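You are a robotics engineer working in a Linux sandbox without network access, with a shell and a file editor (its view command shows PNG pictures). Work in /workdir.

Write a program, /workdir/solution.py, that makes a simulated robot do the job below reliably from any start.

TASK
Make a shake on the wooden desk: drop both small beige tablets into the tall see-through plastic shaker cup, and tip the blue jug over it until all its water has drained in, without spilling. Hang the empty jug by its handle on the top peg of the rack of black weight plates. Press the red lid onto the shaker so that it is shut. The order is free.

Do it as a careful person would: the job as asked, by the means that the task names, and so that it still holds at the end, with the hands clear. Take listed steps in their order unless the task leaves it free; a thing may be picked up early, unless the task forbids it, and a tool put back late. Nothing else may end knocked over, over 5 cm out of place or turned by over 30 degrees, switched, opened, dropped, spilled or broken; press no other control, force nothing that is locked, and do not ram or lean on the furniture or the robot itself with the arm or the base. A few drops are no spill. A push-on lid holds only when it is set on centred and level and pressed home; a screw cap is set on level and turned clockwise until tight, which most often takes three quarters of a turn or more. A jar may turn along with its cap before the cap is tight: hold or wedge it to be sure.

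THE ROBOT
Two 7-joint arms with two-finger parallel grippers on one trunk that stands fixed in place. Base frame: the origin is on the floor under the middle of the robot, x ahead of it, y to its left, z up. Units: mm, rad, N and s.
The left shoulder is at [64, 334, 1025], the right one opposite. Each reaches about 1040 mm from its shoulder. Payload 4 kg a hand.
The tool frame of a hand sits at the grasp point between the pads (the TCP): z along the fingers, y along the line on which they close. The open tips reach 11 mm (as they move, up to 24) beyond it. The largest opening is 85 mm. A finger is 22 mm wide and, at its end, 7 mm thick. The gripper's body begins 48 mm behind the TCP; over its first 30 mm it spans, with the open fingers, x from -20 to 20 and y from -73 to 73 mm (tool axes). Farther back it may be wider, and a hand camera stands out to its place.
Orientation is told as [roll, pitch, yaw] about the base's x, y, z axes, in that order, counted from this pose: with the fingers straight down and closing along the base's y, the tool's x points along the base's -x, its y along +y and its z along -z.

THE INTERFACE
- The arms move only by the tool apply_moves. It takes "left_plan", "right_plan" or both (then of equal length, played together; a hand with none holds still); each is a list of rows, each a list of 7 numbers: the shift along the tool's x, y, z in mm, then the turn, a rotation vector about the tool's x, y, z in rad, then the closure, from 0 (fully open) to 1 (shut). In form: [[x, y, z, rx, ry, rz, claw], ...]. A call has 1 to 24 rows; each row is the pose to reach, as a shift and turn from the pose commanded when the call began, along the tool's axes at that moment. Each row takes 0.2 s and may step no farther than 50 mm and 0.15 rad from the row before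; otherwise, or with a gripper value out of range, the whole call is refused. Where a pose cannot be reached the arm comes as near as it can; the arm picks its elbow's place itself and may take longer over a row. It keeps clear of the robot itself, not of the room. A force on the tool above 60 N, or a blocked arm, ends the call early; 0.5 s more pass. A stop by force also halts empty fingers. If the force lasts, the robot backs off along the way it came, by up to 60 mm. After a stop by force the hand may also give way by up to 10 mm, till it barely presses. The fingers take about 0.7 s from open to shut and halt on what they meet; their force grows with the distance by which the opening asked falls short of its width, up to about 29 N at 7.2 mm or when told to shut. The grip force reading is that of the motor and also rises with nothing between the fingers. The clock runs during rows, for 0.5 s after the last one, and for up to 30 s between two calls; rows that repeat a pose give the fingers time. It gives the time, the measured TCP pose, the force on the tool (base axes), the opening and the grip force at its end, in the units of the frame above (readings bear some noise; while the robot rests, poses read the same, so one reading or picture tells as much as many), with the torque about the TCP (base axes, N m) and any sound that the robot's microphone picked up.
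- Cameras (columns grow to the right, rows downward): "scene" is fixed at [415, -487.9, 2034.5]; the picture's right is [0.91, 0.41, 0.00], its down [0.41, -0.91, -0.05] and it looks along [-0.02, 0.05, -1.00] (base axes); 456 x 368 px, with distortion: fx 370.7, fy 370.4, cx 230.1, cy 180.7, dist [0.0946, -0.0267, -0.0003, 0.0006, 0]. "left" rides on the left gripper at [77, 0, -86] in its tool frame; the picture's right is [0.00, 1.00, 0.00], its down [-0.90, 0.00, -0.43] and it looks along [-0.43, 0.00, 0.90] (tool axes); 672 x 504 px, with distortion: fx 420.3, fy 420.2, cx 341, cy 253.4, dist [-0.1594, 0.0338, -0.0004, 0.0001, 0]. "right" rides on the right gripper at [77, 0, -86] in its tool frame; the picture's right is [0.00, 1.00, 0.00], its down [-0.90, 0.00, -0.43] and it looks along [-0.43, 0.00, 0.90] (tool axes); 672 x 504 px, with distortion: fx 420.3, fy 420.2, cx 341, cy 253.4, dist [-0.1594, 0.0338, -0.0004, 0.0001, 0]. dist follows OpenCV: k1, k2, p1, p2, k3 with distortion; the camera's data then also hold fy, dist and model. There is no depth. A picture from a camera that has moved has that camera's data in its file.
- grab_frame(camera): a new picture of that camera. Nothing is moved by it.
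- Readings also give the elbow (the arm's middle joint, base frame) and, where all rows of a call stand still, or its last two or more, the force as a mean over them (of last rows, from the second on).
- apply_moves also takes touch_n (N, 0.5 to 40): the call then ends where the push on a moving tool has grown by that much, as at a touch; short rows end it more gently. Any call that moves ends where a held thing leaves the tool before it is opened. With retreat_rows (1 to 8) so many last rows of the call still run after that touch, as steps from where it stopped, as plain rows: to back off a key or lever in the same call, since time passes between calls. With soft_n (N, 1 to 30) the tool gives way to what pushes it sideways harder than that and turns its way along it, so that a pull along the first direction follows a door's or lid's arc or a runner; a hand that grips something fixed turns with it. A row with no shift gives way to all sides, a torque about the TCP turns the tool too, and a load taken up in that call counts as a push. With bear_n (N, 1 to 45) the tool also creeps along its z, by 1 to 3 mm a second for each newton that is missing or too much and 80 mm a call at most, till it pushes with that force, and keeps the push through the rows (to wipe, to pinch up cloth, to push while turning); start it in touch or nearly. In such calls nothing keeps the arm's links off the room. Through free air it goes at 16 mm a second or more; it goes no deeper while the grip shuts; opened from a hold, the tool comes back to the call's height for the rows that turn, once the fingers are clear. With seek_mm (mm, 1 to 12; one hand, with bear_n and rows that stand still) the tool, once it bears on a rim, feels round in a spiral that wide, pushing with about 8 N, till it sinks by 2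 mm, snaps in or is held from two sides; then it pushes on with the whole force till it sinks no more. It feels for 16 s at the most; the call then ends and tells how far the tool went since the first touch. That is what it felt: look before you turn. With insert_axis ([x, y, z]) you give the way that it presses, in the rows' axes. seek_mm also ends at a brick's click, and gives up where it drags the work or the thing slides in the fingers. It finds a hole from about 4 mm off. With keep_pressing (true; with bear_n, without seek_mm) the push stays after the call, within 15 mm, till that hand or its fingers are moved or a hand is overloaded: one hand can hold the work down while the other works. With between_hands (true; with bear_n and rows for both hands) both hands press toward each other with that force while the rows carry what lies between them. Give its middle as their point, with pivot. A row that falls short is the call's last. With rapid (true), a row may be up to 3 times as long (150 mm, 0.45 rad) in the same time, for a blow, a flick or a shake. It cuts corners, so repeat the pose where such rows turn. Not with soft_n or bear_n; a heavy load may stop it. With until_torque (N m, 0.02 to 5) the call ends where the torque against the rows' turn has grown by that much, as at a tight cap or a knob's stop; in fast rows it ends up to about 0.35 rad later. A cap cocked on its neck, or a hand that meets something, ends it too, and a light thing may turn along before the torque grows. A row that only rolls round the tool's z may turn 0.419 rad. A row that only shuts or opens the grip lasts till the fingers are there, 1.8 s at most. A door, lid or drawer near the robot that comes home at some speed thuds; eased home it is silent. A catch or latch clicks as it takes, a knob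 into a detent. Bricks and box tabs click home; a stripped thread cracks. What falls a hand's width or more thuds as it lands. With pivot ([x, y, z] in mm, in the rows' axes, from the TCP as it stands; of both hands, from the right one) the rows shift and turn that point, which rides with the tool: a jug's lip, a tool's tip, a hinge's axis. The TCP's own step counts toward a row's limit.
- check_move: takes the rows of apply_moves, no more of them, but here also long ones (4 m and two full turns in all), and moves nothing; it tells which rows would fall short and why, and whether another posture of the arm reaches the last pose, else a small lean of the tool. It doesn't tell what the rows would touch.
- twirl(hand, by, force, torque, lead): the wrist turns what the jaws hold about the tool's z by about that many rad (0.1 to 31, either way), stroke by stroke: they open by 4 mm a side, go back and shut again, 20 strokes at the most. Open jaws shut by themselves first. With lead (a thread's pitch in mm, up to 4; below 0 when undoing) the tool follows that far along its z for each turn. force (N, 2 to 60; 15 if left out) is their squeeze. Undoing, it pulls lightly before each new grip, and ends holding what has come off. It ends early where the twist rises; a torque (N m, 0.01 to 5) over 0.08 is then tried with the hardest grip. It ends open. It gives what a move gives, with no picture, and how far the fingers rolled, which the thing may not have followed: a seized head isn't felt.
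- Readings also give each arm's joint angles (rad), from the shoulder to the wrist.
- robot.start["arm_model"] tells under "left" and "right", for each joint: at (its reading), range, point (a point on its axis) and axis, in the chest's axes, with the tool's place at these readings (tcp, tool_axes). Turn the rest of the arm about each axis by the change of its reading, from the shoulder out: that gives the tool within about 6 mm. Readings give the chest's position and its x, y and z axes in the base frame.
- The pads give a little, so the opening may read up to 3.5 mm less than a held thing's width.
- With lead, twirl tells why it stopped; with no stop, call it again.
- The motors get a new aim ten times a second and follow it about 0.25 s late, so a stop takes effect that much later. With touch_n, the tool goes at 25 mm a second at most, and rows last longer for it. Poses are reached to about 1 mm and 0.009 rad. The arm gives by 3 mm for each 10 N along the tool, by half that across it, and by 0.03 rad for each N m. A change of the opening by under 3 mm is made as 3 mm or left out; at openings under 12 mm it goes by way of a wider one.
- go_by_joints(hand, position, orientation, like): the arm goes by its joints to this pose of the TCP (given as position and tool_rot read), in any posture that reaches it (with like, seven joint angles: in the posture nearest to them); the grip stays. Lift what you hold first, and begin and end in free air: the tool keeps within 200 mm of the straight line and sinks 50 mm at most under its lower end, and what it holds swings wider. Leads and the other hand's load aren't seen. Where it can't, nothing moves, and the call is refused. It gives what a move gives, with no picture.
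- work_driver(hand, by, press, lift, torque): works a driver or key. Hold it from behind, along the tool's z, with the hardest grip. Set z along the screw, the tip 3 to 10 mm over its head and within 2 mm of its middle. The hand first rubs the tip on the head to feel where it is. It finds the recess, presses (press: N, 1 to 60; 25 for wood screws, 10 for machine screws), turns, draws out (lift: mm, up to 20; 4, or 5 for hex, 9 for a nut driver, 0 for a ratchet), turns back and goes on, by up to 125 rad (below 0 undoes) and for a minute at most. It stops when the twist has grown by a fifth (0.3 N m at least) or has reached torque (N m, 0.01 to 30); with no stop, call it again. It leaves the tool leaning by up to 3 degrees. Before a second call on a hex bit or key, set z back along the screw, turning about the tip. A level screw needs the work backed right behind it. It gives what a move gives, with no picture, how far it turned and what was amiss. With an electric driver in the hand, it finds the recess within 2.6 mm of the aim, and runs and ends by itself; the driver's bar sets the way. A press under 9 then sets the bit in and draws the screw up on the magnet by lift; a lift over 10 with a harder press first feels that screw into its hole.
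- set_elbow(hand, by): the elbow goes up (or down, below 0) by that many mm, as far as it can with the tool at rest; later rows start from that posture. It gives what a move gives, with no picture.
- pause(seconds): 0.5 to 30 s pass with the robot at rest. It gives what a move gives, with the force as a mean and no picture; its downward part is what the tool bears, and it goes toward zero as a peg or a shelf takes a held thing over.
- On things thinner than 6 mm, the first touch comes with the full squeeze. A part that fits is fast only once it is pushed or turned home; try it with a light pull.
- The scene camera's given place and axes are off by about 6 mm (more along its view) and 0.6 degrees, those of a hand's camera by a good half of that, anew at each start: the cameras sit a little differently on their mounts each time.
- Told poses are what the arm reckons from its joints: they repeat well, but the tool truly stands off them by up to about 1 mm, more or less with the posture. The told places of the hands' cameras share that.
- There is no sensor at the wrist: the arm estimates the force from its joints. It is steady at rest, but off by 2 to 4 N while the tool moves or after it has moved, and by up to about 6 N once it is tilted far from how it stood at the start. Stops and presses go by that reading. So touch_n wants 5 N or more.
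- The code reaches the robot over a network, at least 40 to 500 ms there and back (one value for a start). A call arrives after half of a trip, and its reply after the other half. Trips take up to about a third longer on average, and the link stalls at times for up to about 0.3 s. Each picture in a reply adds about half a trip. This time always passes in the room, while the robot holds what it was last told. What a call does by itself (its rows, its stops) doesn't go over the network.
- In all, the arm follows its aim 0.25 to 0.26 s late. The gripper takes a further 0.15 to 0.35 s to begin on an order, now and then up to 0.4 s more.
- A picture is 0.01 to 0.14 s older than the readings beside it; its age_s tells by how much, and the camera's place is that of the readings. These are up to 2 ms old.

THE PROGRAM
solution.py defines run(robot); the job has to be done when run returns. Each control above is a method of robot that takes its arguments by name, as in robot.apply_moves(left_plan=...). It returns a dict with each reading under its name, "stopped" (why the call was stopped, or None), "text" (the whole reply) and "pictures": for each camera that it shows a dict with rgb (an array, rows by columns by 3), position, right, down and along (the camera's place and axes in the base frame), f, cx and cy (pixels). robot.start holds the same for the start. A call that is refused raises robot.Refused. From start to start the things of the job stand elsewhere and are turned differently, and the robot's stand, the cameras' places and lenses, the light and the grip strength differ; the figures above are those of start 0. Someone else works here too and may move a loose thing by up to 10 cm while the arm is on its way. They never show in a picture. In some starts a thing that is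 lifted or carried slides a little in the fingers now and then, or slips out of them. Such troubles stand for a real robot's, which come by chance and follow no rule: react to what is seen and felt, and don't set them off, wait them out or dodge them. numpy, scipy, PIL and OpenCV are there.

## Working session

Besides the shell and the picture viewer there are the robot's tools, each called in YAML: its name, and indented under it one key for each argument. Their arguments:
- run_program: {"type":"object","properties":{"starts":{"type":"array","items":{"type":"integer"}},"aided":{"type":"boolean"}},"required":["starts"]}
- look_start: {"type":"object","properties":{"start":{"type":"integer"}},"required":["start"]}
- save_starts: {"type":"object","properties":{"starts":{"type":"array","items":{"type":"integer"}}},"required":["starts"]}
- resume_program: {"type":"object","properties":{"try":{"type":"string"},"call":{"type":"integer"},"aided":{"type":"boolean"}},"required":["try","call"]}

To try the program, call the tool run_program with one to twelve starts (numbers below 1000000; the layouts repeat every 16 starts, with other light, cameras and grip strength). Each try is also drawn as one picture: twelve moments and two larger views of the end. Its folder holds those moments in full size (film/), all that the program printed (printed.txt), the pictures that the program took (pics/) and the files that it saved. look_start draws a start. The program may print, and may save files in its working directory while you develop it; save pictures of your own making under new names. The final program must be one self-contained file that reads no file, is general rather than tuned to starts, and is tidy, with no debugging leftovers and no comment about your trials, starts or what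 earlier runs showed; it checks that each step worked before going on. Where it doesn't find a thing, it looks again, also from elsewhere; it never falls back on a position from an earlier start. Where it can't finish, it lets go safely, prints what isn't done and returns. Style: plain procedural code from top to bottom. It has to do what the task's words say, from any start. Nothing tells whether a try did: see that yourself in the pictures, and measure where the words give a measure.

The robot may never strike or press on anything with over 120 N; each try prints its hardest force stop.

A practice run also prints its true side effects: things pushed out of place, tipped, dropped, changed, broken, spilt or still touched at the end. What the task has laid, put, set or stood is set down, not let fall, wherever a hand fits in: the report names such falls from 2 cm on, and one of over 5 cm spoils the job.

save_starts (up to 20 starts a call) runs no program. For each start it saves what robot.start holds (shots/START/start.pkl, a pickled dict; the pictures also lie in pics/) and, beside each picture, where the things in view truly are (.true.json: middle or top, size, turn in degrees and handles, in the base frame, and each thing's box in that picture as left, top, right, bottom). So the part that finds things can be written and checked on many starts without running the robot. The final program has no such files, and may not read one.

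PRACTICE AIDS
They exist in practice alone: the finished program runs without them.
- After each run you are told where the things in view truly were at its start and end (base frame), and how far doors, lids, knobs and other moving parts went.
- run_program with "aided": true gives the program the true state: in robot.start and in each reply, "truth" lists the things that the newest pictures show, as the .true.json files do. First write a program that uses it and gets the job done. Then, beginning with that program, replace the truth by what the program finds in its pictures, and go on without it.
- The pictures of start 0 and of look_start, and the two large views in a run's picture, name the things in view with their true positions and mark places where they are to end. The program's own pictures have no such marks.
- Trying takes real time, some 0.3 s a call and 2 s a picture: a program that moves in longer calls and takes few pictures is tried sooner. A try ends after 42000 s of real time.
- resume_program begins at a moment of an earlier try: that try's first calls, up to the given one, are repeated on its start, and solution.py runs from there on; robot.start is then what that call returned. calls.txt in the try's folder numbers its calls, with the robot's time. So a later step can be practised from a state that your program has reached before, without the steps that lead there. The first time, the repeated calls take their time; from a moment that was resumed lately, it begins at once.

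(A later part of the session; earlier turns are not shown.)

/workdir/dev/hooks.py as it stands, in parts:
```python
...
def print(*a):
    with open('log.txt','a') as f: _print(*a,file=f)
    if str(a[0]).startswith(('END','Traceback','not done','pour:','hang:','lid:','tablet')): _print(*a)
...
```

```bash
cd /workdir; sed -n '/^#8[0-9] /,/^#100 /p' runs/026_start107/log.txt | cut -c1-170 | head -48; echo ...; awk '/===== hang/{f=1} f' runs/026_start107/log.txt | cut -c1-170 | head -75; echo =====99;  sed -n '/^#61 /,/^#68 /p' runs/026_start99/log.txt | cut -c1-170
```

```text
#80 look right 0.84 [ 0.9  2.8 -2.8] 
      fit jug 0.81 [0.5 0.4 0.1] [0. 0. 0.]
#81 170.9 apply r rows8 touch desk[-399.   -54.6   70.8] op85.0/0.1 F[-1.5  0.4  0.8] slack0.91  
#82 look right 0.84 [ 0.9  2.8 -2.8] 
      fit jug 0.68 [0.6 0.7 0.2] [ 0.   0.  -0.1]
#83 173.3 apply r rows2  desk[-399.   -55.5   71.8] op67.9/42.3 F[ 0.9 -2.3  3.1] slack0.92  
#84 175.3 apply r rows7  desk[-399.4  -55.1   91.4] op67.9/42.7 F[ 0.5 -0.4 -3.1] slack0.90  
#85 look right 0.84 [ 0.9  2.8 -2.8] 
    grip change [-0.2 -0.2  0.7] [-0.1  0.6 -0.2] tilt 0.6 [0.73] water 1
#86 179.8 apply r rows18  desk[-463.2  -80.9  233.9] op62.0/41.4 F[-0.2 -0.4 -2.9] slack0.68  
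#87 184.0 apply r rows18  desk[-658.2 -159.   234.2] op62.0/41.5 F[-0.8 -1.  -2.1] slack0.57  
#88 look right 0.84 [ 0.9  2.8 -2.8] 
    seen: cup [-572.8  -77.3]  moved2.8 | lid [-560.3 -222.1]  moved2.3   scores [1.38, 0.88]
  -- tip ['right'] t=184
#89 look right 0.84 [ 0.9  2.8 -2.8] 
    grip change [-20.6  -0.1  37.5] [ 2.2 -0.6 -1.9] tilt 1.0 [0.07, 0.02, 0.36, 0.82] water 1
#90 186.8 apply r rows7  desk[-647.  -150.2  286.7] op62.0/41.9 F[-0.3 -0.2 -2.7] slack0.50  
pour: the jug has slid in the fingers
===== recover [] t=187
#91 190.6 apply r rows15  desk[-478.4 -101.2  286.2] op61.6/40.1 F[ 1.2 -0.9 -3. ] slack0.59  
#92 194.2 apply r rows15  desk[-441.3  -90.1  148.7] op61.6/40.8 F[-1.7 -1.4 -1.7] slack0.93  
  brought set the jug down cost 3.0 40
  -- set_down ['right'] t=194
#93 195.7 apply r rows4  desk[-441.1  -90.   149.2] op61.6/40.9 F[-1.5 -1.3 -1.2] slack0.92  
#94 look right 0.84 [ 0.9  2.8 -2.8] 
    grip change [-1.2 -0.  -0.1] [-0.8 -0.3  2.2] tilt 0.4 [0.8] water 1
#95 197.5 apply r rows5  desk[-440.   -89.7  134.8] op61.6/40.8 F[-1.6 -0.5 -2.3] slack0.92  
#96 look right 0.84 [ 0.9  2.8 -2.8] 
    grip change [-0.1  0.   0. ] [-0.2  0.1  0.1] tilt 0.2 [0.8] water 1
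#97 199.8 apply r rows7 touch desk[-440.2  -89.6  121.1] op61.6/40.3 F[-2.4  1.3 -1.2] slack0.94  
#98 203.1 apply r rows15 touch desk[-440.1  -89.3  114.7] op61.6/40.8 F[ 0.4 -0.8  0.8] slack0.94 stopped in row 13 (right hand): the force on the tool changed by as much
#99 204.5 apply r rows2  desk[-440.1  -89.3  114.8] op85.0/0.0 F[-0.1 -0.6  2.3] slack0.94  
#100 207.6 apply r rows12  desk[-479.4 -106.   187.5] op85.0/0.1 F[-2.7 -1.4  0.9] slack0.82  
...
===== hang [] t=297
  -- take ['jug'] t=297
  begin right 204/15 cost 7.8
#153 look right 0.88 [ 0.9  2.9 -2.9] 
    seen: jug [-456.7 -142.8]  MOVED91.1   scores [0.34, 0.56, 0.0]
  -- withdraw ['right'] t=306
#154 310.1 apply r rows13  desk[-480.7  -26.3  290.7] op84.6/0.1 F[-2.5  0.3 -1. ] slack0.36  
hang: the arms find no way to take the jug
===== recover [] t=310
  -- withdraw ['right'] t=310
#155 312.8 apply r rows10  desk[-499.7  -13.   377.1] op84.6/0.0 F[ 0.   1.6 -0.6] slack0.23  
===== hang [] t=313
  begin right 0/180 cost 0.3
#157 look right 0.88 [ 0.9  2.9 -2.9] 
    seen: cup [-571.5  -78. ]  moved1.5 | jug [-455.5 -141.7]  moved-1.0 | lid [-557.7 -221. ]  moved2.0   scores [1.0, 0.8, 0.8]
  -- take ['jug'] t=318
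  begin right 320/15 cost 8.0
#160 look right 0.88 [ 0.9  2.9 -2.9] 
    seen: jug [-457.2 -141.8]  moved1.7 | lid [-559.7 -221.9]  moved2.2   scores [0.46, 0.81, 0.83]
#161 325.3 apply r rows4  desk[-455.6 -119.5  153.1] op84.6/0.1 F[-0.6  1.7 -0.9] slack0.55  
#162 328.3 apply r rows10 touch desk[-456.5 -133.   104.3] op84.6/0.0 F[-1.2  1.1 -0.2] slack0.64  
#163 look right 0.88 [ 0.9  2.9 -2.9] 
      fit jug 0.77 [ 0.  -0.1  0.1] [0.  0.  0.1]
#164 331.0 apply r rows8 touch desk[-457.1 -141.6   70.5] op84.6/0.0 F[-0.4  1.2 -0.6] slack0.68  
#165 look right 0.88 [ 0.9  2.9 -2.9] 
      fit jug 0.77 [-0.1  0.3  0.2] [0.  0.  0.1]
#166 333.5 apply r rows2  desk[-457.2 -141.8   71.6] op67.5/42.7 F[-0.6  1.6 -0.5] slack0.68  
#167 335.5 apply r rows7  desk[-457.  -142.    91.4] op67.5/42.3 F[-0.9  0.6 -2.7] slack0.65  
#168 look right 0.88 [ 0.9  2.9 -2.9] 
    grip change [ 0.3 -0.   0.5] [ 0.   0.5 -0.4] tilt 0.4 [0.77] water 0
#169 341.0 apply r rows23  desk[-448.5  -99.3  106.9] op67.5/42.4 F[-1.2  1.3 -1.2] slack0.86  
#170 346.2 apply r rows23  desk[-440.4  -55.3  106.4] op67.5/42.8 F[ 0.1  1.1 -0.8] slack0.43  
  -- set_down ['right'] t=346
#171 347.6 apply r rows4  desk[-440.2  -55.1  106.6] op67.5/43.0 F[ 0.2  1.4 -0.9] slack0.43  
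#172 look right 0.88 [ 0.9  2.9 -2.9] 
    grip change [-0.  -0.   0.1] [ 0.1  0.  -0.4] tilt 0.1 [0.82] water 0
#173 349.5 apply r rows5  desk[-439.9  -55.    91.5] op67.5/42.2 F[ 0.8  1.6 -2. ] slack0.46  
#174 look right 0.88 [ 0.9  2.9 -2.9] 
    grip change [ 0.   0.1 -0.1] [ 0.2 -0.1 -0.1] tilt 0.3 [0.8] water 0
#175 351.8 apply r rows7 touch desk[-440.1  -54.9   77.5] op67.5/42.9 F[-1.1 -1.4 -1.2] slack0.49  
#176 354.9 apply r rows15 touch desk[-440.2  -55.5   71.7] op67.5/42.3 F[ 0.1 -1.4 -2.2] slack0.52 stopped in row 12 (right hand): the force on the tool changed by as muc
#177 356.3 apply r rows2  desk[-440.2  -55.5   71.7] op85.0/0.0 F[ 0.2 -1.4  0.1] slack0.52  
#178 359.4 apply r rows12  desk[-450.6  -74.1  154.6] op85.0/0.2 F[0.6 0.5 0. ] slack0.25  
#179 look right 0.88 [ 0.9  2.9 -2.9] 
    seen: jug [-440.4  -54.9]  moved0.4   scores [0.0, 0.78, 0.0]
  -- take ['jug'] t=359
  begin right 156/60 cost 2.3
#185 look right 0.88 [ 0.9  2.9 -2.9] 
    seen: cup [-571.5  -76.3]  moved1.7 | jug [-439.6  -54.6]  moved0.8 | lid [-557.8 -220.7]  moved2.2   scores [0.97, 0.68, 0.64]
#186 375.9 apply r rows4  desk[-421.4   16.4  117.9] op85.0/0.0 F[-2.   0.1 -0.9] slack0.63  
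#187 378.9 apply r rows10 touch desk[-432.1  -25.1   92.7] op85.0/0.0 F[-1.5  2.3 -1. ] slack0.60  
#188 look right 0.88 [ 0.9  2.9 -2.9] 
      fit jug 0.77 [-0.5 -0.1 -1. ] [0.  0.  0.2]
#189 381.6 apply r rows8 touch desk[-439.3  -54.6   75.4] op85.0/0.0 F[-1.7  2.8  0.4] slack0.57  
#190 look right 0.88 [ 0.9  2.9 -2.9] 
      fit jug 0.69 [-0.7 -0.3 -0.8] [0.  0.  0.2]
#191 384.1 apply r rows2  desk[-439.6  -54.3   75.9] op64.7/42.1 F[-2.4  1.2  0.5] slack0.57  
#192 386.1 apply r rows7  desk[-440.   -55.    95.2] op64.7/41.8 F[-1.2  0.9 -3.8] slack0.60  
#193 look right 0.88 [ 0.9  2.9 -2.9] 
    grip change [-0.4 -0.1  0.8] [ 0.3 -0.7  0.4] tilt 0.7 [0.67] water 0
#194 388.2 apply r rows6  desk[-440.3  -54.6  136. ] op64.7/41.7 F[-2.  0. -2.] slack0.65  
  -- thread ['right'] t=388
#200 go_by_joints REFUSED it found no way there; nothing moved
  brought the peg cost 1.0 27
#203 look right 0.88 [ 0.9  2.9 -2.9] 
    grip change [-8.6 -0.1  0.1] [ 3.  -1.6 -0.8] tilt 62.8 [0.13, 0.76] water 0
#204 406.5 apply r rows4  desk[-316.1  484.8  299.7] op61.2/37.7 F[-2.  -1.6 -0.4] slack0.43  
  -- thread ['right'] t=406
#205 408.2 apply r rows5  desk[-314.   479.4  306.1] op61.2/36.7 F[-0.9 -1.5  0.6] slack0.45  
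  brought the peg cost 0.5 27
#206 look right 0.88 [ 0.9  2.9 -2.9] 
    grip change [-0.   0.1 -0. ] [-0.4 -0.2  0.1] tilt 63.8 [0.73] water 0
      fit peg 0.56 [-1.8  0.9  1.4] [0. 0. 0.]
#207 410.3 apply r rows6  desk[-296.7  480.4  307.7] op61.2/36.7 F[-1.3 -1.  -0.4] slack0.48  
#208 look right 0.88 [ 0.9  2.9 -2.9] 
=====99
#61 134.1 apply r rows7  desk[-309.6  -91.9   90.3] op68.4/37.5 F[ 0.6 -0.8 -2.7] slack0.54  
#62 look right 0.89 [ 5.2  1.8 -5. ] 
    grip change [-0.7 -0.2  0.9] [0.2 0.6 0.1] tilt 0.8 [0.74] water 1
#63 136.2 apply r rows20  desk[-310.3  -91.7  135.9] op16.1/1.3 F[ 1.1 -1.   0.4] slack0.59 stopped in row 5 (right hand): the held thing left the tool; the commanded pos
pour: the right hand stopped short: stopped in row 5 (right hand): the held thing left the tool; the commanded pose is now the measured one
===== recover [] t=136
#64 138.2 apply r rows2  desk[-310.3  -91.7  136. ] op84.7/0.1 F[ 1.2 -1.   0.7] slack0.59  
  -- withdraw ['right'] t=138
#65 141.4 apply r rows13  desk[-333.5  -53.6  264.7] op84.7/0.1 F[ 1.6 -0.3  0.4] slack0.69  
===== pour [] t=141
  begin right 0/180 cost 0.3
#67 look right 0.89 [ 5.2  1.8 -5. ] 
    seen: cup [-560.   -56.2]  moved0.6 | jug [-307.2  -99.9]  moved-1.0 | lid [-561.4 -218.5]  moved2.3   scores [0.98, 0.74, 0.83]
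  -- take ['jug'] t=145
  begin right 0/30 cost 1.2
#72 look right 0.89 [ 5.2  1.8 -5. ] 
    seen: jug [-305.7  -98.3]  moved2.1   scores [0.23, 0.83, 0.0]
#73 157.8 apply r rows4  desk[-331.6  -64.   144.7] op84.7/0.0 F[ 1.6 -0.3  0.9] slack0.48  
#74 160.8 apply r rows10 touch desk[-315.9  -84.   101.9] op84.7/0.1 F[ 1.6 -0.5 -0.2] slack0.51  
#75 look right 0.89 [ 5.2  1.8 -5. ] 
      fit jug 0.81 [ 0.3  0.2 -1.2] [ 0.   0.  -0.1]
#76 163.6 apply r rows8 touch desk[-305.1  -98.5   71.3] op84.7/0.1 F[ 2.2 -0.8  0.7] slack0.54  
#77 look right 0.89 [ 5.2  1.8 -5. ] 
      fit jug 0.75 [ 0.5  0.2 -1.4] [ 0.   0.  -0.4]
#78 165.9 apply r rows2  desk[-305.9  -98.4   70.9] op68.4/37.3 F[ 1.8 -1.   0.7] slack0.53  
#79 167.9 apply r rows7  desk[-305.4  -98.5   91.1] op68.4/37.2 F[ 1.4 -0.6 -2.9] slack0.55  
#80 look right 0.89 [ 5.2  1.8 -5. ] 
    grip change [-0.7 -0.2  1. ] [0.2 0.6 0.2] tilt 0.6 [0.67] water 1
#81 172.9 apply r rows20  desk[-413.7 -104.7  234.6] op64.3/37.1 F[ 1.2 -0.5 -2. ] slack0.59  
#82 177.5 apply r rows20  desk[-662.  -115.   234.1] op62.4/37.3 F[-0.1  0.3 -1.8] slack0.46  
#83 look right 0.89 [ 5.2  1.8 -5. ] 
    seen: cup [-560.5  -56.2]  moved0.5 | lid [-559.9 -216.4]  moved2.6   scores [1.11, 0.77]
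  -- tip ['right'] t=178
#84 look right 0.89 [ 5.2  1.8 -5. ] 
    grip change [-0.1 -0.  14.8] [ 0.6  2.3 -0.1] tilt 2.2 [0.08, 0.77] water 1
#85 179.9 apply r rows5  desk[-655.3 -110.7  257.4] op62.4/37.3 F[ 0.9 -0.5 -2.4] slack0.45  
pour: the jug has slid in the fingers
===== recover [] t=180
#86 184.4 apply r rows17  desk[-461.7  -96.5  257. ] op60.5/37.5 F[-0.4 -0.8 -2.7] slack0.71  
#87 188.2 apply r rows16  desk[-406.3  -92.   120.1] op60.5/37.1 F[ 1.4  0.5 -1.7] slack0.71  
  brought set the jug down cost 3.4 84
  -- set_down ['right'] t=188
#88 189.6 apply r rows4  desk[-406.2  -92.   120.5] op60.5/37.8 F[ 1.4  0.5 -1.8] slack0.71  
#89 look right 0.89 [ 5.2  1.8 -5. ] 
    grip change [2.9 0.1 5.5] [ 0.7  0.4 -0.8] tilt 0.3 [0.17, 0.79] water 1
#90 191.5 apply r rows5  desk[-410.9  -93.3  109.1] op60.5/37.3 F[ 0.8 -0.1 -2. ] slack0.69  
#91 look right 0.89 [ 5.2  1.8 -5. ] 
    grip change [-0.  0. -0.] [ 0.1 -0.   0. ] tilt 0.3 [0.8] water 1
#92 193.8 apply r rows7 touch desk[-410.8  -93.9   94.8] op60.5/37.1 F[ 1.8 -0.1 -2.4] slack0.68  
#93 196.4 apply r rows15 touch desk[-411.5  -94.3   89.5] op60.5/37.3 F[ 0.8  0.1 -1.3] slack0.67 stopped in row 10 (right hand): the force on the tool changed by as much
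#94 197.8 apply r rows2  desk[-410.4  -93.8   89.7] op84.7/0.0 F[ 0.5 -0.4  1. ] slack0.67  
#95 200.8 apply r rows12  desk[-447.8 -104.5  165. ] op84.7/0.0 F[1.  0.  0.6] slack0.75  
#96 look right 0.89 [ 5.2  1.8 -5. ] 
    seen: jug [-404.7  -93.6]  moved5.9   scores [0.4, 0.84, 0.0]
  -- withdraw ['right'] t=201
#97 205.4 apply r rows16  desk[-486.8 -115.9  346.1] op84.7/0.1 F[1.4 0.4 0.9] slack0.47  
===== pour [] t=205
  -- take ['jug'] t=205
  begin right 0/30 cost 1.1
#100 look right 0.89 [ 5.2  1.8 -5. ] 
    seen: jug [-404.9  -93.8]  moved0.3   scores [0.0, 0.82, 0.0]
#101 212.8 apply r rows4  desk[-443.6 -110.2  144.5] op84.7/0.1 F[ 0.2 -0.1  1.5] slack0.78  
#102 215.8 apply r rows10 touch desk[-421.1  -99.7  101.1] op84.7/0.1 F[ 0.8 -0.3  1.2] slack0.73  
#103 look right 0.89 [ 5.2  1.8 -5. ] 
      fit jug 0.80 [ 0.2  0.1 -1. ] [ 0.   0.  -0.1]
#104 218.5 apply r rows8 touch desk[-404.9  -93.7   70.4] op84.7/0.1 F[1.4 0.1 1.3] slack0.70  
#105 look right 0.89 [ 5.2  1.8 -5. ] 
      fit jug 0.73 [ 0.6 -0.1 -1.2] [ 0.   0.  -0.1]
#106 221.1 apply r rows2  desk[-405.   -93.6   70.7] op68.4/37.2 F[ 1.3 -0.2  1.2] slack0.70  
#107 223.1 apply r rows7  desk[-404.9  -93.    91. ] op68.4/37.6 F[ 0.9  0.8 -2.8] slack0.72  
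#108 look right 0.89 [ 5.2  1.8 -5. ] 
    grip change [-0.6  0.   0.7] [0.4 0.5 0.2] tilt 0.7 [0.73] water 1
#109 227.4 apply r rows17  desk[-464.   -98.7  233.8] op66.5/37.4 F[ 0.9  0.4 -3.6] slack0.72  
#110 231.4 apply r rows17  desk[-663.2 -115.2  234. ] op66.5/37.4 F[ 1.5  0.1 -2. ] slack0.47  
#111 look right 0.89 [ 5.2  1.8 -5. ] 
    seen: cup [-560.4  -56.1]  moved0.1 | lid [-559.4 -216.5]  moved0.5   scores [1.17, 0.8]
  -- tip ['right'] t=231
#112 look right 0.89 [ 5.2  1.8 -5. ] 
    grip change [ 0.2 -0.3  5.2] [0.1 1.9 0.4] tilt 2.0 [0.54, 0.78] water 1
    seen: cup [-560.5  -56.1]  moved0.1 | lid [-559.6 -216.5]  moved0.2   scores [1.16, 0.91]
#113 235.0 apply r rows10  desk[-626.   -94.   231.3] op66.5/37.5 F[ 0.7  0.8 -3.1] slack0.71  
#114 look right 0.89 [ 5.2  1.8 -5. ] 
    grip change [-0.1 -0.   0. ] [ 0.1 -0.   0.2] tilt 11.9 [0.73] water 1
    seen: cup [-560.2  -55.6]  moved0.6 | lid [-559.7 -216.2]  moved0.4   scores [1.39, 0.75]
#115 238.2 apply r rows10  desk[-613.   -86.5  220.8] op66.5/37.2 F[-0.2  1.6 -2.4] slack0.72  
#116 look right 0.89 [ 5.2  1.8 -5. ] 
    grip change [-0. -0. -0.] [-0.  -0.2 -0. ] tilt 25.1 [0.69] water 1
    seen: cup [-559.9  -55.8]  moved0.3 | lid [-560.  -216.2]  moved0.2   scores [1.23, 0.78]
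#117 241.2 apply r rows10  desk[-610.5  -85.4  218.9] op66.5/37.3 F[ 0.   0.  -3.4] slack0.67  
#118 look right 0.89 [ 5.2  1.8 -5. ] 
    grip change [0.1 0.  0. ] [ 0.1  0.4 -0.1] tilt 37.8 [0.64] water 1
#119 244.0 apply r rows9  desk[-609.   -84.3  209.9] op66.5/37.4 F[-0.2  0.1 -2.9] slack0.62  
#120 look right 0.89 [ 5.2  1.8 -5. ] 
    grip change [ 0.  -0.2  0.3] [0.4 0.3 0.3] tilt 48.8 [0.73] water 1
#121 246.7 apply r rows9  desk[-605.1  -82.6  203.6] op66.5/37.4 F[-0.2 -0.6 -4.3] slack0.58  
#122 look right 0.89 [ 5.2  1.8 -5. ] 
    grip change [ 0.3 -0.  -0.2] [-0.1 -0.  -0.1] tilt 60.2 [0.74] water 0
#123 249.8 apply r rows11  desk[-599.1  -78.7  202.7] op66.5/37.5 F[-1.4 -0.1 -3.9] slack0.57  
#124 look right 0.89 [ 5.2  1.8 -5. ] 
    grip change [-0.2  0.   0.1] [ 0.3  0.3 -0.4] tilt 74.5 [0.68] water 0
#125 253.4 apply r rows14  desk[-585.3  -70.8  208. ] op66.5/36.7 F[-0.1 -0.8 -3.5] slack0.60  
#126 look right 0.89 [ 5.2  1.8 -5. ] 
    grip change [-0.1  0.2 -0.1] [-0.  -0.3 -0.1] tilt 95.2 [0.75] water 0
#127 256.5 apply r rows11  desk[-573.8  -64.8  209.9] op66.5/37.1 F[ 0.5 -0.5 -2.7] slack0.53  
#128 look right 0.89 [ 5.2  1.8 -5. ] 
    grip change [-0.  0.  0.] [-0.2 -0.  -0.1] tilt 109.9 [0.76] water 0
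#129 259.2 apply r rows9  desk[-563.   -58.5  210.5] op66.5/37.2 F[-0.3 -1.7 -4.4] slack0.44  
#131 look right 0.89 [ 5.2  1.8 -5. ] 
    grip change [ 0.1  0.  -0. ] [ 0. -0.  0.] tilt 122.2 [0.66] water 0
#132 267.0 apply r rows19  desk[-605.2  -82.6  213. ] op66.5/37.2 F[ 0.9 -0.4 -2.9] slack0.60  
#133 271.4 apply r rows19  desk[-651.2 -109.   248.5] op66.5/36.9 F[ 1.8  0.4 -1.8] slack0.48  
#134 look right 0.89 [ 5.2  1.8 -5. ] 
    grip change [-0. -0.  0.] [ 0.  -0.1 -0.1] tilt 0.2 [0.79] water 0
#135 278.6 apply r rows18  desk[-423.1  -73.9  248.2] op66.5/37.2 F[ 1.6  0.3 -1.8] slack0.55  
#136 282.9 apply r rows18  desk[-280.5  -53.3  111. ] op66.5/37.0 F[ 0.9  0.1 -1.8] slack0.76  
  brought set the jug down cost 2.9 19
  -- set_down ['right'] t=283
#137 284.3 apply r rows4  desk[-280.4  -53.2  111.4] op66.5/36.5 F[ 0.7  0.  -1.9] slack0.76  
#138 look right 0.89 [ 5.2  1.8 -5. ] 
    grip change [-0.   0.1  0. ] [-0.2  0.1 -0.1] tilt 0.2 [0.72] water 0
#139 286.2 apply r rows5  desk[-280.7  -53.3   96.5] op66.5/38.0 F[ 1.5 -0.3 -2.7] slack0.74  
#140 look right 0.89 [ 5.2  1.8 -5. ] 
    grip change [0. 0. 0.] [-0.2 -0.  -0. ] tilt 0.3 [0.8] water 0
#141 288.4 apply r rows7 touch desk[-280.6  -52.5   82.6] op66.5/36.7 F[ 1.5 -0.9 -3. ] slack0.73  
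#142 291.2 apply r rows15 touch desk[-280.   -52.8   76.5] op66.5/36.8 F[ 1.3 -0.6 -0.6] slack0.72 stopped in row 11 (right hand): the force on the tool changed by as muc
#143 292.6 apply r rows2  desk[-279.9  -52.8   76.5] op84.7/0.0 F[ 1.6 -0.6 -0.6] slack0.72  
#144 295.7 apply r rows12  desk[-286.3  -14.   151.8] op84.7/0.1 F[ 1.8  0.  -0.7] slack0.74  
#145 look right 0.89 [ 5.2  1.8 -5. ] 
    seen: jug [-280.6  -53.4]  moved1.7   scores [0.0, 0.81, 0.0]
===== hang [] t=296
  -- take ['jug'] t=296
  begin right 156/0 cost 2.5
#149 look right 0.89 [ 5.2  1.8 -5. ] 
    seen: jug [-280.7  -53.2]  moved0.2   scores [0.54, 0.8, 0.0]
#150 307.9 apply r rows4  desk[-280.3  -53.   156. ] op84.7/0.0 F[0.2 0.  0.1] slack0.60  
#151 310.8 apply r rows10 touch desk[-280.7  -53.3  106.1] op84.7/0.0 F[ 0.2  0.1 -0.4] slack0.70  
#152 look right 0.89 [ 5.2  1.8 -5. ] 
      fit jug 0.68 [-0.   0.1 -0.7] [ 0.   0.  -0.1]
#153 313.6 apply r rows8 touch desk[-280.3  -53.2   71.4] op84.7/0.1 F[-0.6  0.   1.2] slack0.76  
#154 look right 0.89 [ 5.2  1.8 -5. ] 
      fit jug 0.55 [-0.5 -0.1 -0.5] [ 0.   0.  -0.1]
#155 315.9 apply r rows2  desk[-280.5  -53.3   71.4] op67.7/37.0 F[-0.5  0.   1.2] slack0.76  
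#156 318.4 apply r rows7  desk[-280.9  -52.7   90.3] op62.4/36.3 F[ 0.4 -0.1 -2.7] slack0.73  
#157 look right 0.89 [ 5.2  1.8 -5. ] 
    grip change [ 0.1 -0.2 15.2] [-0.6 -0.6 -0.2] tilt 0.9 [0.05, 0.71] water 0
hang: the jug has slid in the fingers
===== recover [] t=318
#158 321.1 apply r rows5  desk[-279.7  -55.1  121.1] op62.4/35.9 F[ 0.4  0.2 -2.2] slack0.65  
  brought set the jug down cost 0.3 210
  -- set_down ['right'] t=321
#159 322.5 apply r rows4  desk[-279.8  -55.3  121.3] op62.4/36.7 F[ 0.3  0.2 -2.1] slack0.65  
#160 look right 0.89 [ 5.2  1.8 -5. ] 
    grip change [ 0.1  0.  -0.2] [0.1 0.3 0. ] tilt 0.4 [0.72] water 0
#161 324.4 apply r rows5  desk[-280.1  -56.   106. ] op62.4/37.2 F[ 0.3  0.  -1.5] slack0.68  
#162 look right 0.89 [ 5.2  1.8 -5. ] 
    grip change [-0.1  0.   0.2] [-0.  -0.3 -0.1] tilt 0.1 [0.68] water 0
#163 326.6 apply r rows7 touch desk[-279.7  -55.6   92.3] op62.4/36.8 F[ 0.8  0.3 -2.5] slack0.71  
#164 329.4 apply r rows15 touch desk[-279.5  -55.9   85.9] op62.4/36.8 F[ 0.7  0.7 -2. ] slack0.72 stopped in row 11 (right hand): the force on the tool changed by as muc
#165 331.0 apply r rows2  desk[-279.5  -55.9   85.9] op85.2/0.0 F[0.9 0.7 0.4] slack0.72  
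#166 334.1 apply r rows12  desk[-279.3  -57.1  171.3] op85.2/0.0 F[ 0.  -0.4 -0.3] slack0.55  
#167 look right 0.89 [ 5.2  1.8 -5. ] 
    seen: jug [-280.1  -54.8]  moved0.3   scores [0.47, 0.83, 0.0]
  -- withdraw ['right'] t=334
#168 338.2 apply r rows13  desk[-278.4  -57.3  311.1] op85.2/0.0 F[ 0.9 -1.  -1.5] slack0.21  
===== hang [] t=338
  -- take ['jug'] t=338
  begin right 156/0 cost 2.1
#170 look right 0.89 [ 5.2  1.8 -5. ] 
    seen: jug [-280.2  -54.9]  moved0.1   scores [0.55, 0.82, 0.0]
#171 342.6 apply r rows4  desk[-279.7  -54.8  156.2] op85.2/0.1 F[0.1 0.4 1.4] slack0.60  
#172 345.5 apply r rows10 touch desk[-280.   -55.3  106. ] op85.2/0.1 F[ 1.1 -0.7  0.5] slack0.70  
#173 look right 0.89 [ 5.2  1.8 -5. ] 
      fit jug 0.71 [-0.6  0.1 -0.8] [0.  0.  0.1]
#174 348.3 apply r rows8 touch desk[-280.1  -55.    70.7] op85.2/0.1 F[ 0.7 -0.6  0.9] slack0.77  
#175 look right 0.89 [ 5.2  1.8 -5. ] 
      fit jug 0.57 [-0.2  0.2 -0.7] [0. 0. 0.]
#176 350.9 apply r rows2  desk[-279.8  -55.1   71. ] op67.7/37.0 F[ 0.4 -0.6  1.4] slack0.77  
#177 352.9 apply r rows7  desk[-280.5  -54.8   91.1] op67.7/37.8 F[ 0.6 -1.1 -2. ] slack0.74  
#178 look right 0.89 [ 5.2  1.8 -5. ] 
    grip change [-0.3 -0.1  0.5] [-0.6  0.1  0.2] tilt 0.6 [0.67] water 0
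#179 354.9 apply r rows6  desk[-280.1  -54.1  131.6] op67.7/37.5 F[-0.1 -0.4 -2.8] slack0.65  
  -- thread ['right'] t=355
  brought the peg cost 1.4 26
#184 look right 0.89 [ 5.2  1.8 -5. ] 
    grip change [-0.   0.1  0.3] [0.3 0.6 0. ] tilt 64.6 [0.68] water 0
      fit peg 0.76 [-0.5  0.3 -0.2] [ 0.  0. -0.]
#185 363.8 apply r rows6  desk[-294.6  494.4  298.3] op67.7/37.4 F[-1.1  1.4 -3.2] slack0.66  
#186 look right 0.89 [ 5.2  1.8 -5. ] 
    grip change [ 0.4  0.1 -1. ] [0.5 0.  0.2] tilt 64.2 [0.58] water 0
      fit peg 0.66 [-0.8  0.2 -0.3] [ 0.  0. -0.]
#187 365.7 apply r rows5  desk[-285.8  494.8  296.7] op67.7/37.4 F[-1.   1.8 -2.5] slack0.66  
#188 369.1 apply r rows14 touch desk[-243.4  495.1  296.5] op67.7/37.2 F[-0.8  1.3 -3.5] slack0.64  
#189 372.0 apply r rows14 touch desk[-243.   495.5  293.6] op67.7/37.3 F[-0.6  1.2 -0.2] slack0.64 stopped in row 11 (right hand): the force on the tool changed by as muc
#190 373.4 apply r rows2  desk[-242.5  494.4  293.6] op85.2/0.1 F[-0.5  1.5 -0.3] slack0.64  
#191 376.8 apply r rows14  desk[-243.   418.4  330.9] op85.2/0.1 F[-1.4  0.9 -0.2] slack0.45  
#192 look right 0.89 [ 5.2  1.8 -5. ] 
      fit jug 0.75 [-0.4  0.  -0.6] [-0.3  0.4 -0. ]
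===== close_shaker [] t=377
  -- take ['lid'] t=377
  begin right 230/0 cost 1.7
#197 look right 0.89 [ 5.2  1.8 -5. ] 
    seen: lid [-560.6 -216.7]  moved0.8   scores [0.35, 0.79]
#198 392.5 apply r rows4  desk[-561.  -216.3  123.6] op52.1/0.0 F[ 0.4 -0.2 -0.2] slack0.52  
#199 395.4 apply r rows10 touch desk[-561.1 -216.6   73.2] op52.1/0.0 F[ 1.1 -1.3 -0.8] slack0.58  
#200 look right 0.89 [ 5.2  1.8 -5. ] 
      fit lid 0.82 [ 0.  -0.4 -0.2] [ 0.   0.  -0.2]
#201 398.0 apply r rows8 touch desk[-561.2 -216.8   38.9] op52.1/0.1 F[0.3 0.3 0.2] slack0.63  
#202 look right 0.89 [ 5.2  1.8 -5. ] 
      fit lid 0.84 [ 0.1 -0.1  0. ] [0. 0. 0.]
#203 399.9 apply r rows2  desk[-561.1 -216.7   39.1] op31.7/37.5 F[0.2 0.4 0.3] slack0.63  
#204 402.3 apply r rows9  desk[-560.4 -216.4  118.5] op31.7/37.6 F[ 0.1 -0.6 -0.6] slack0.53  
  -- press_lid ['right'] t=402
#205 look right 0.89 [ 5.2  1.8 -5. ] 
    grip change [0.2 0.  0.5] [ 0.1 -0.1  0. ] tilt 0.4 [0.9] 
#206 407.0 apply r rows18  desk[-571.6 -140.4  267.8] op31.7/38.5 F[-0.3 -1.5 -0.6] slack0.39  
#207 411.2 apply r rows18  desk[-589.7  -13.5  268.2] op31.7/37.4 F[ 0.6 -0.7 -0.4] slack0.42  
  brought the shaker cost 0.5 17
#208 look right 0.89 [ 5.2  1.8 -5. ] 
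    seen: cup [-560.2  -56.2]  moved0.5   scores [1.31]
#209 look right 0.89 [ 5.2  1.8 -5. ] 
    grip change [ 0.2 -0.1  0.8] [-0.3  0.2 -0.1] tilt 0.3 [0.85] 
#210 414.9 apply r rows12  desk[-560.5  -55.8  220.1] op31.7/37.8 F[0.7 0.1 0.2] slack0.55  
#211 look right 0.89 [ 5.2  1.8 -5. ] 
    grip change [ 0.   0.1 -0.3] [ 0.1  0.1 -0.1] tilt 0.3 [0.85] 
#212 416.9 apply r rows6  desk[-560.8  -56.   199.7] op31.7/38.5 F[0.7 0.1 0.1] slack0.58  
#213 420.2 apply r rows22 touch desk[-560.9  -56.5  193.2] op31.7/37.6 F[0.7 0.3 0.8] slack0.60 stopped in row 13 (right hand): the force on the tool changed by as much a
#214 423.2 apply r rows12 bear desk[-560.9  -57.2  188.3] op31.7/38.1 F[ 1.8  4.7 44.6] slack0.60  heard: snap
#215 425.8 apply r rows10 bear desk[-560.8  -56.1  188.7] op31.7/37.1 F[ 1.6 -1.   2.6] slack0.60  
#216 427.2 apply r rows2  desk[-561.   -55.8  187.3] op52.1/0.1 F[0.3 0.2 0. ] slack0.60  
#217 429.9 apply r rows10  desk[-560.   -56.9  257.7] op52.1/0.0 F[ 0.8 -1.  -0.1] slack0.51  
#218 look right 0.89 [ 5.2  1.8 -5. ] 
      fit lid 0.90 [-0.6 -0.   2.2] [ 0.  0. -0.]
END ['hang', 'lid', 'pour', 'tablet 1', 'tablet 2'] t=444 calls 223 pics 69 cpu 40
```

```bash
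cd /workdir; cat > /tmp/op.py <<'E'
import re,glob
for f in sorted(glob.glob('/workdir/runs/02[3-6]_*/log.txt')):
    holds=[];cur=None
    for l in open(f):
        m=re.match(r'#(\d+) .* op([\d.]+)/([\d.]+)',l)
        if m:
            op=float(m[2])
            if 55<op<75:
                if cur is None: cur=[op]; holds.append(cur)
                elif abs(op-[c for c in cur if isinstance(c,float)][-1])>0.05: cur.append(op)
            else: cur=None
        m=re.match(r'\s+grip change \[(.*?)\] \[(.*?)\]',l)
        if m and cur is not None:
            a=sum(float(x)**2 for x in m[1].split())**.5; b=sum(float(x)**2 for x in m[2].split())**.5
            if a>2.5 or b>4: cur.append(f'<{a:.0f}/{b:.0f}>')
    print(f.split('/')[-2],' | '.join(' '.join(map(str,h)) for h in holds))
E
python3 /tmp/op.py
```

```text
023_start66 67.3 | 67.6
023_start69 66.7 | 67.9 | 67.3
023_start70 67.2 | 66.4 | 66.4 | 66.4 | 66.8 | 66.0 | 66.4 | 66.4 | 66.4 | 66.4
023_start71 67.5 66.0 <5/5> 65.1 <6/15> 64.5 62.7 | 67.5 66.9 <3/0> 65.7 64.8 <5/5> 60.9 <11/4> | 67.5 <4/5> 66.0 65.1
023_start74 67.7 | 67.7
023_start75 67.2 | 68.0 67.6 | 66.8 | 66.8 | 66.5
023_start76 68.1 | 66.3 | 66.9 66.3 | 66.9 66.3 | 66.9
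023_start77 68.0 | 67.2 | 66.8
023_start78 66.4 64.1 <6/2> | 66.4
023_start79 68.8 | 67.6
025_start84 67.6 65.7 <6/2> | 67.9 66.0 <5/2> | 67.9
025_start85 67.3 | 68.8
025_start86 66.7 | 66.0 <4/16> | 66.5 <4/13> 66.0 | 66.0 <4/15>
025_start87 66.5 | 68.0
025_start91 66.8 | 68.0 | 67.5
025_start92 66.5 64.8 <3/1> | 67.2 63.2 62.0 <14/1> | 67.2 65.2 64.5 <5/18>
025_start93 66.5 | 67.2 64.8 | 67.9 61.7 <19/2> | 67.7
025_start94 66.3 63.9 <6/4> | 66.3 64.5 <5/6> | 67.9
026_start101 66.9 | 68.5
026_start102 66.4 | 66.0 64.4 <4/1> 63.6 <3/12> | 66.0 64.8 <3/1> | 68.4 62.0 <33/50> <7/49>
026_start103 66.0 65.2 <3/0> 62.8 <6/3> | 68.0
026_start107 66.7 | 67.9 62.0 <43/3> 61.6 | 67.9 66.7 <4/1> | 67.5 | 64.7 <9/3> 61.2
026_start108 66.0 | 67.2 | 67.2
026_start110 65.6 <3/0> | 67.2
026_start96 68.3 68.0 65.6 <6/1> | 68.3
026_start97 67.1 | 68.4
026_start98 67.7 | 68.9
026_start99 68.4 | 68.4 64.3 62.4 <15/2> 60.5 <6/1> | 68.4 66.5 <5/2> | 67.7 62.4 <15/1> | 67.7
```

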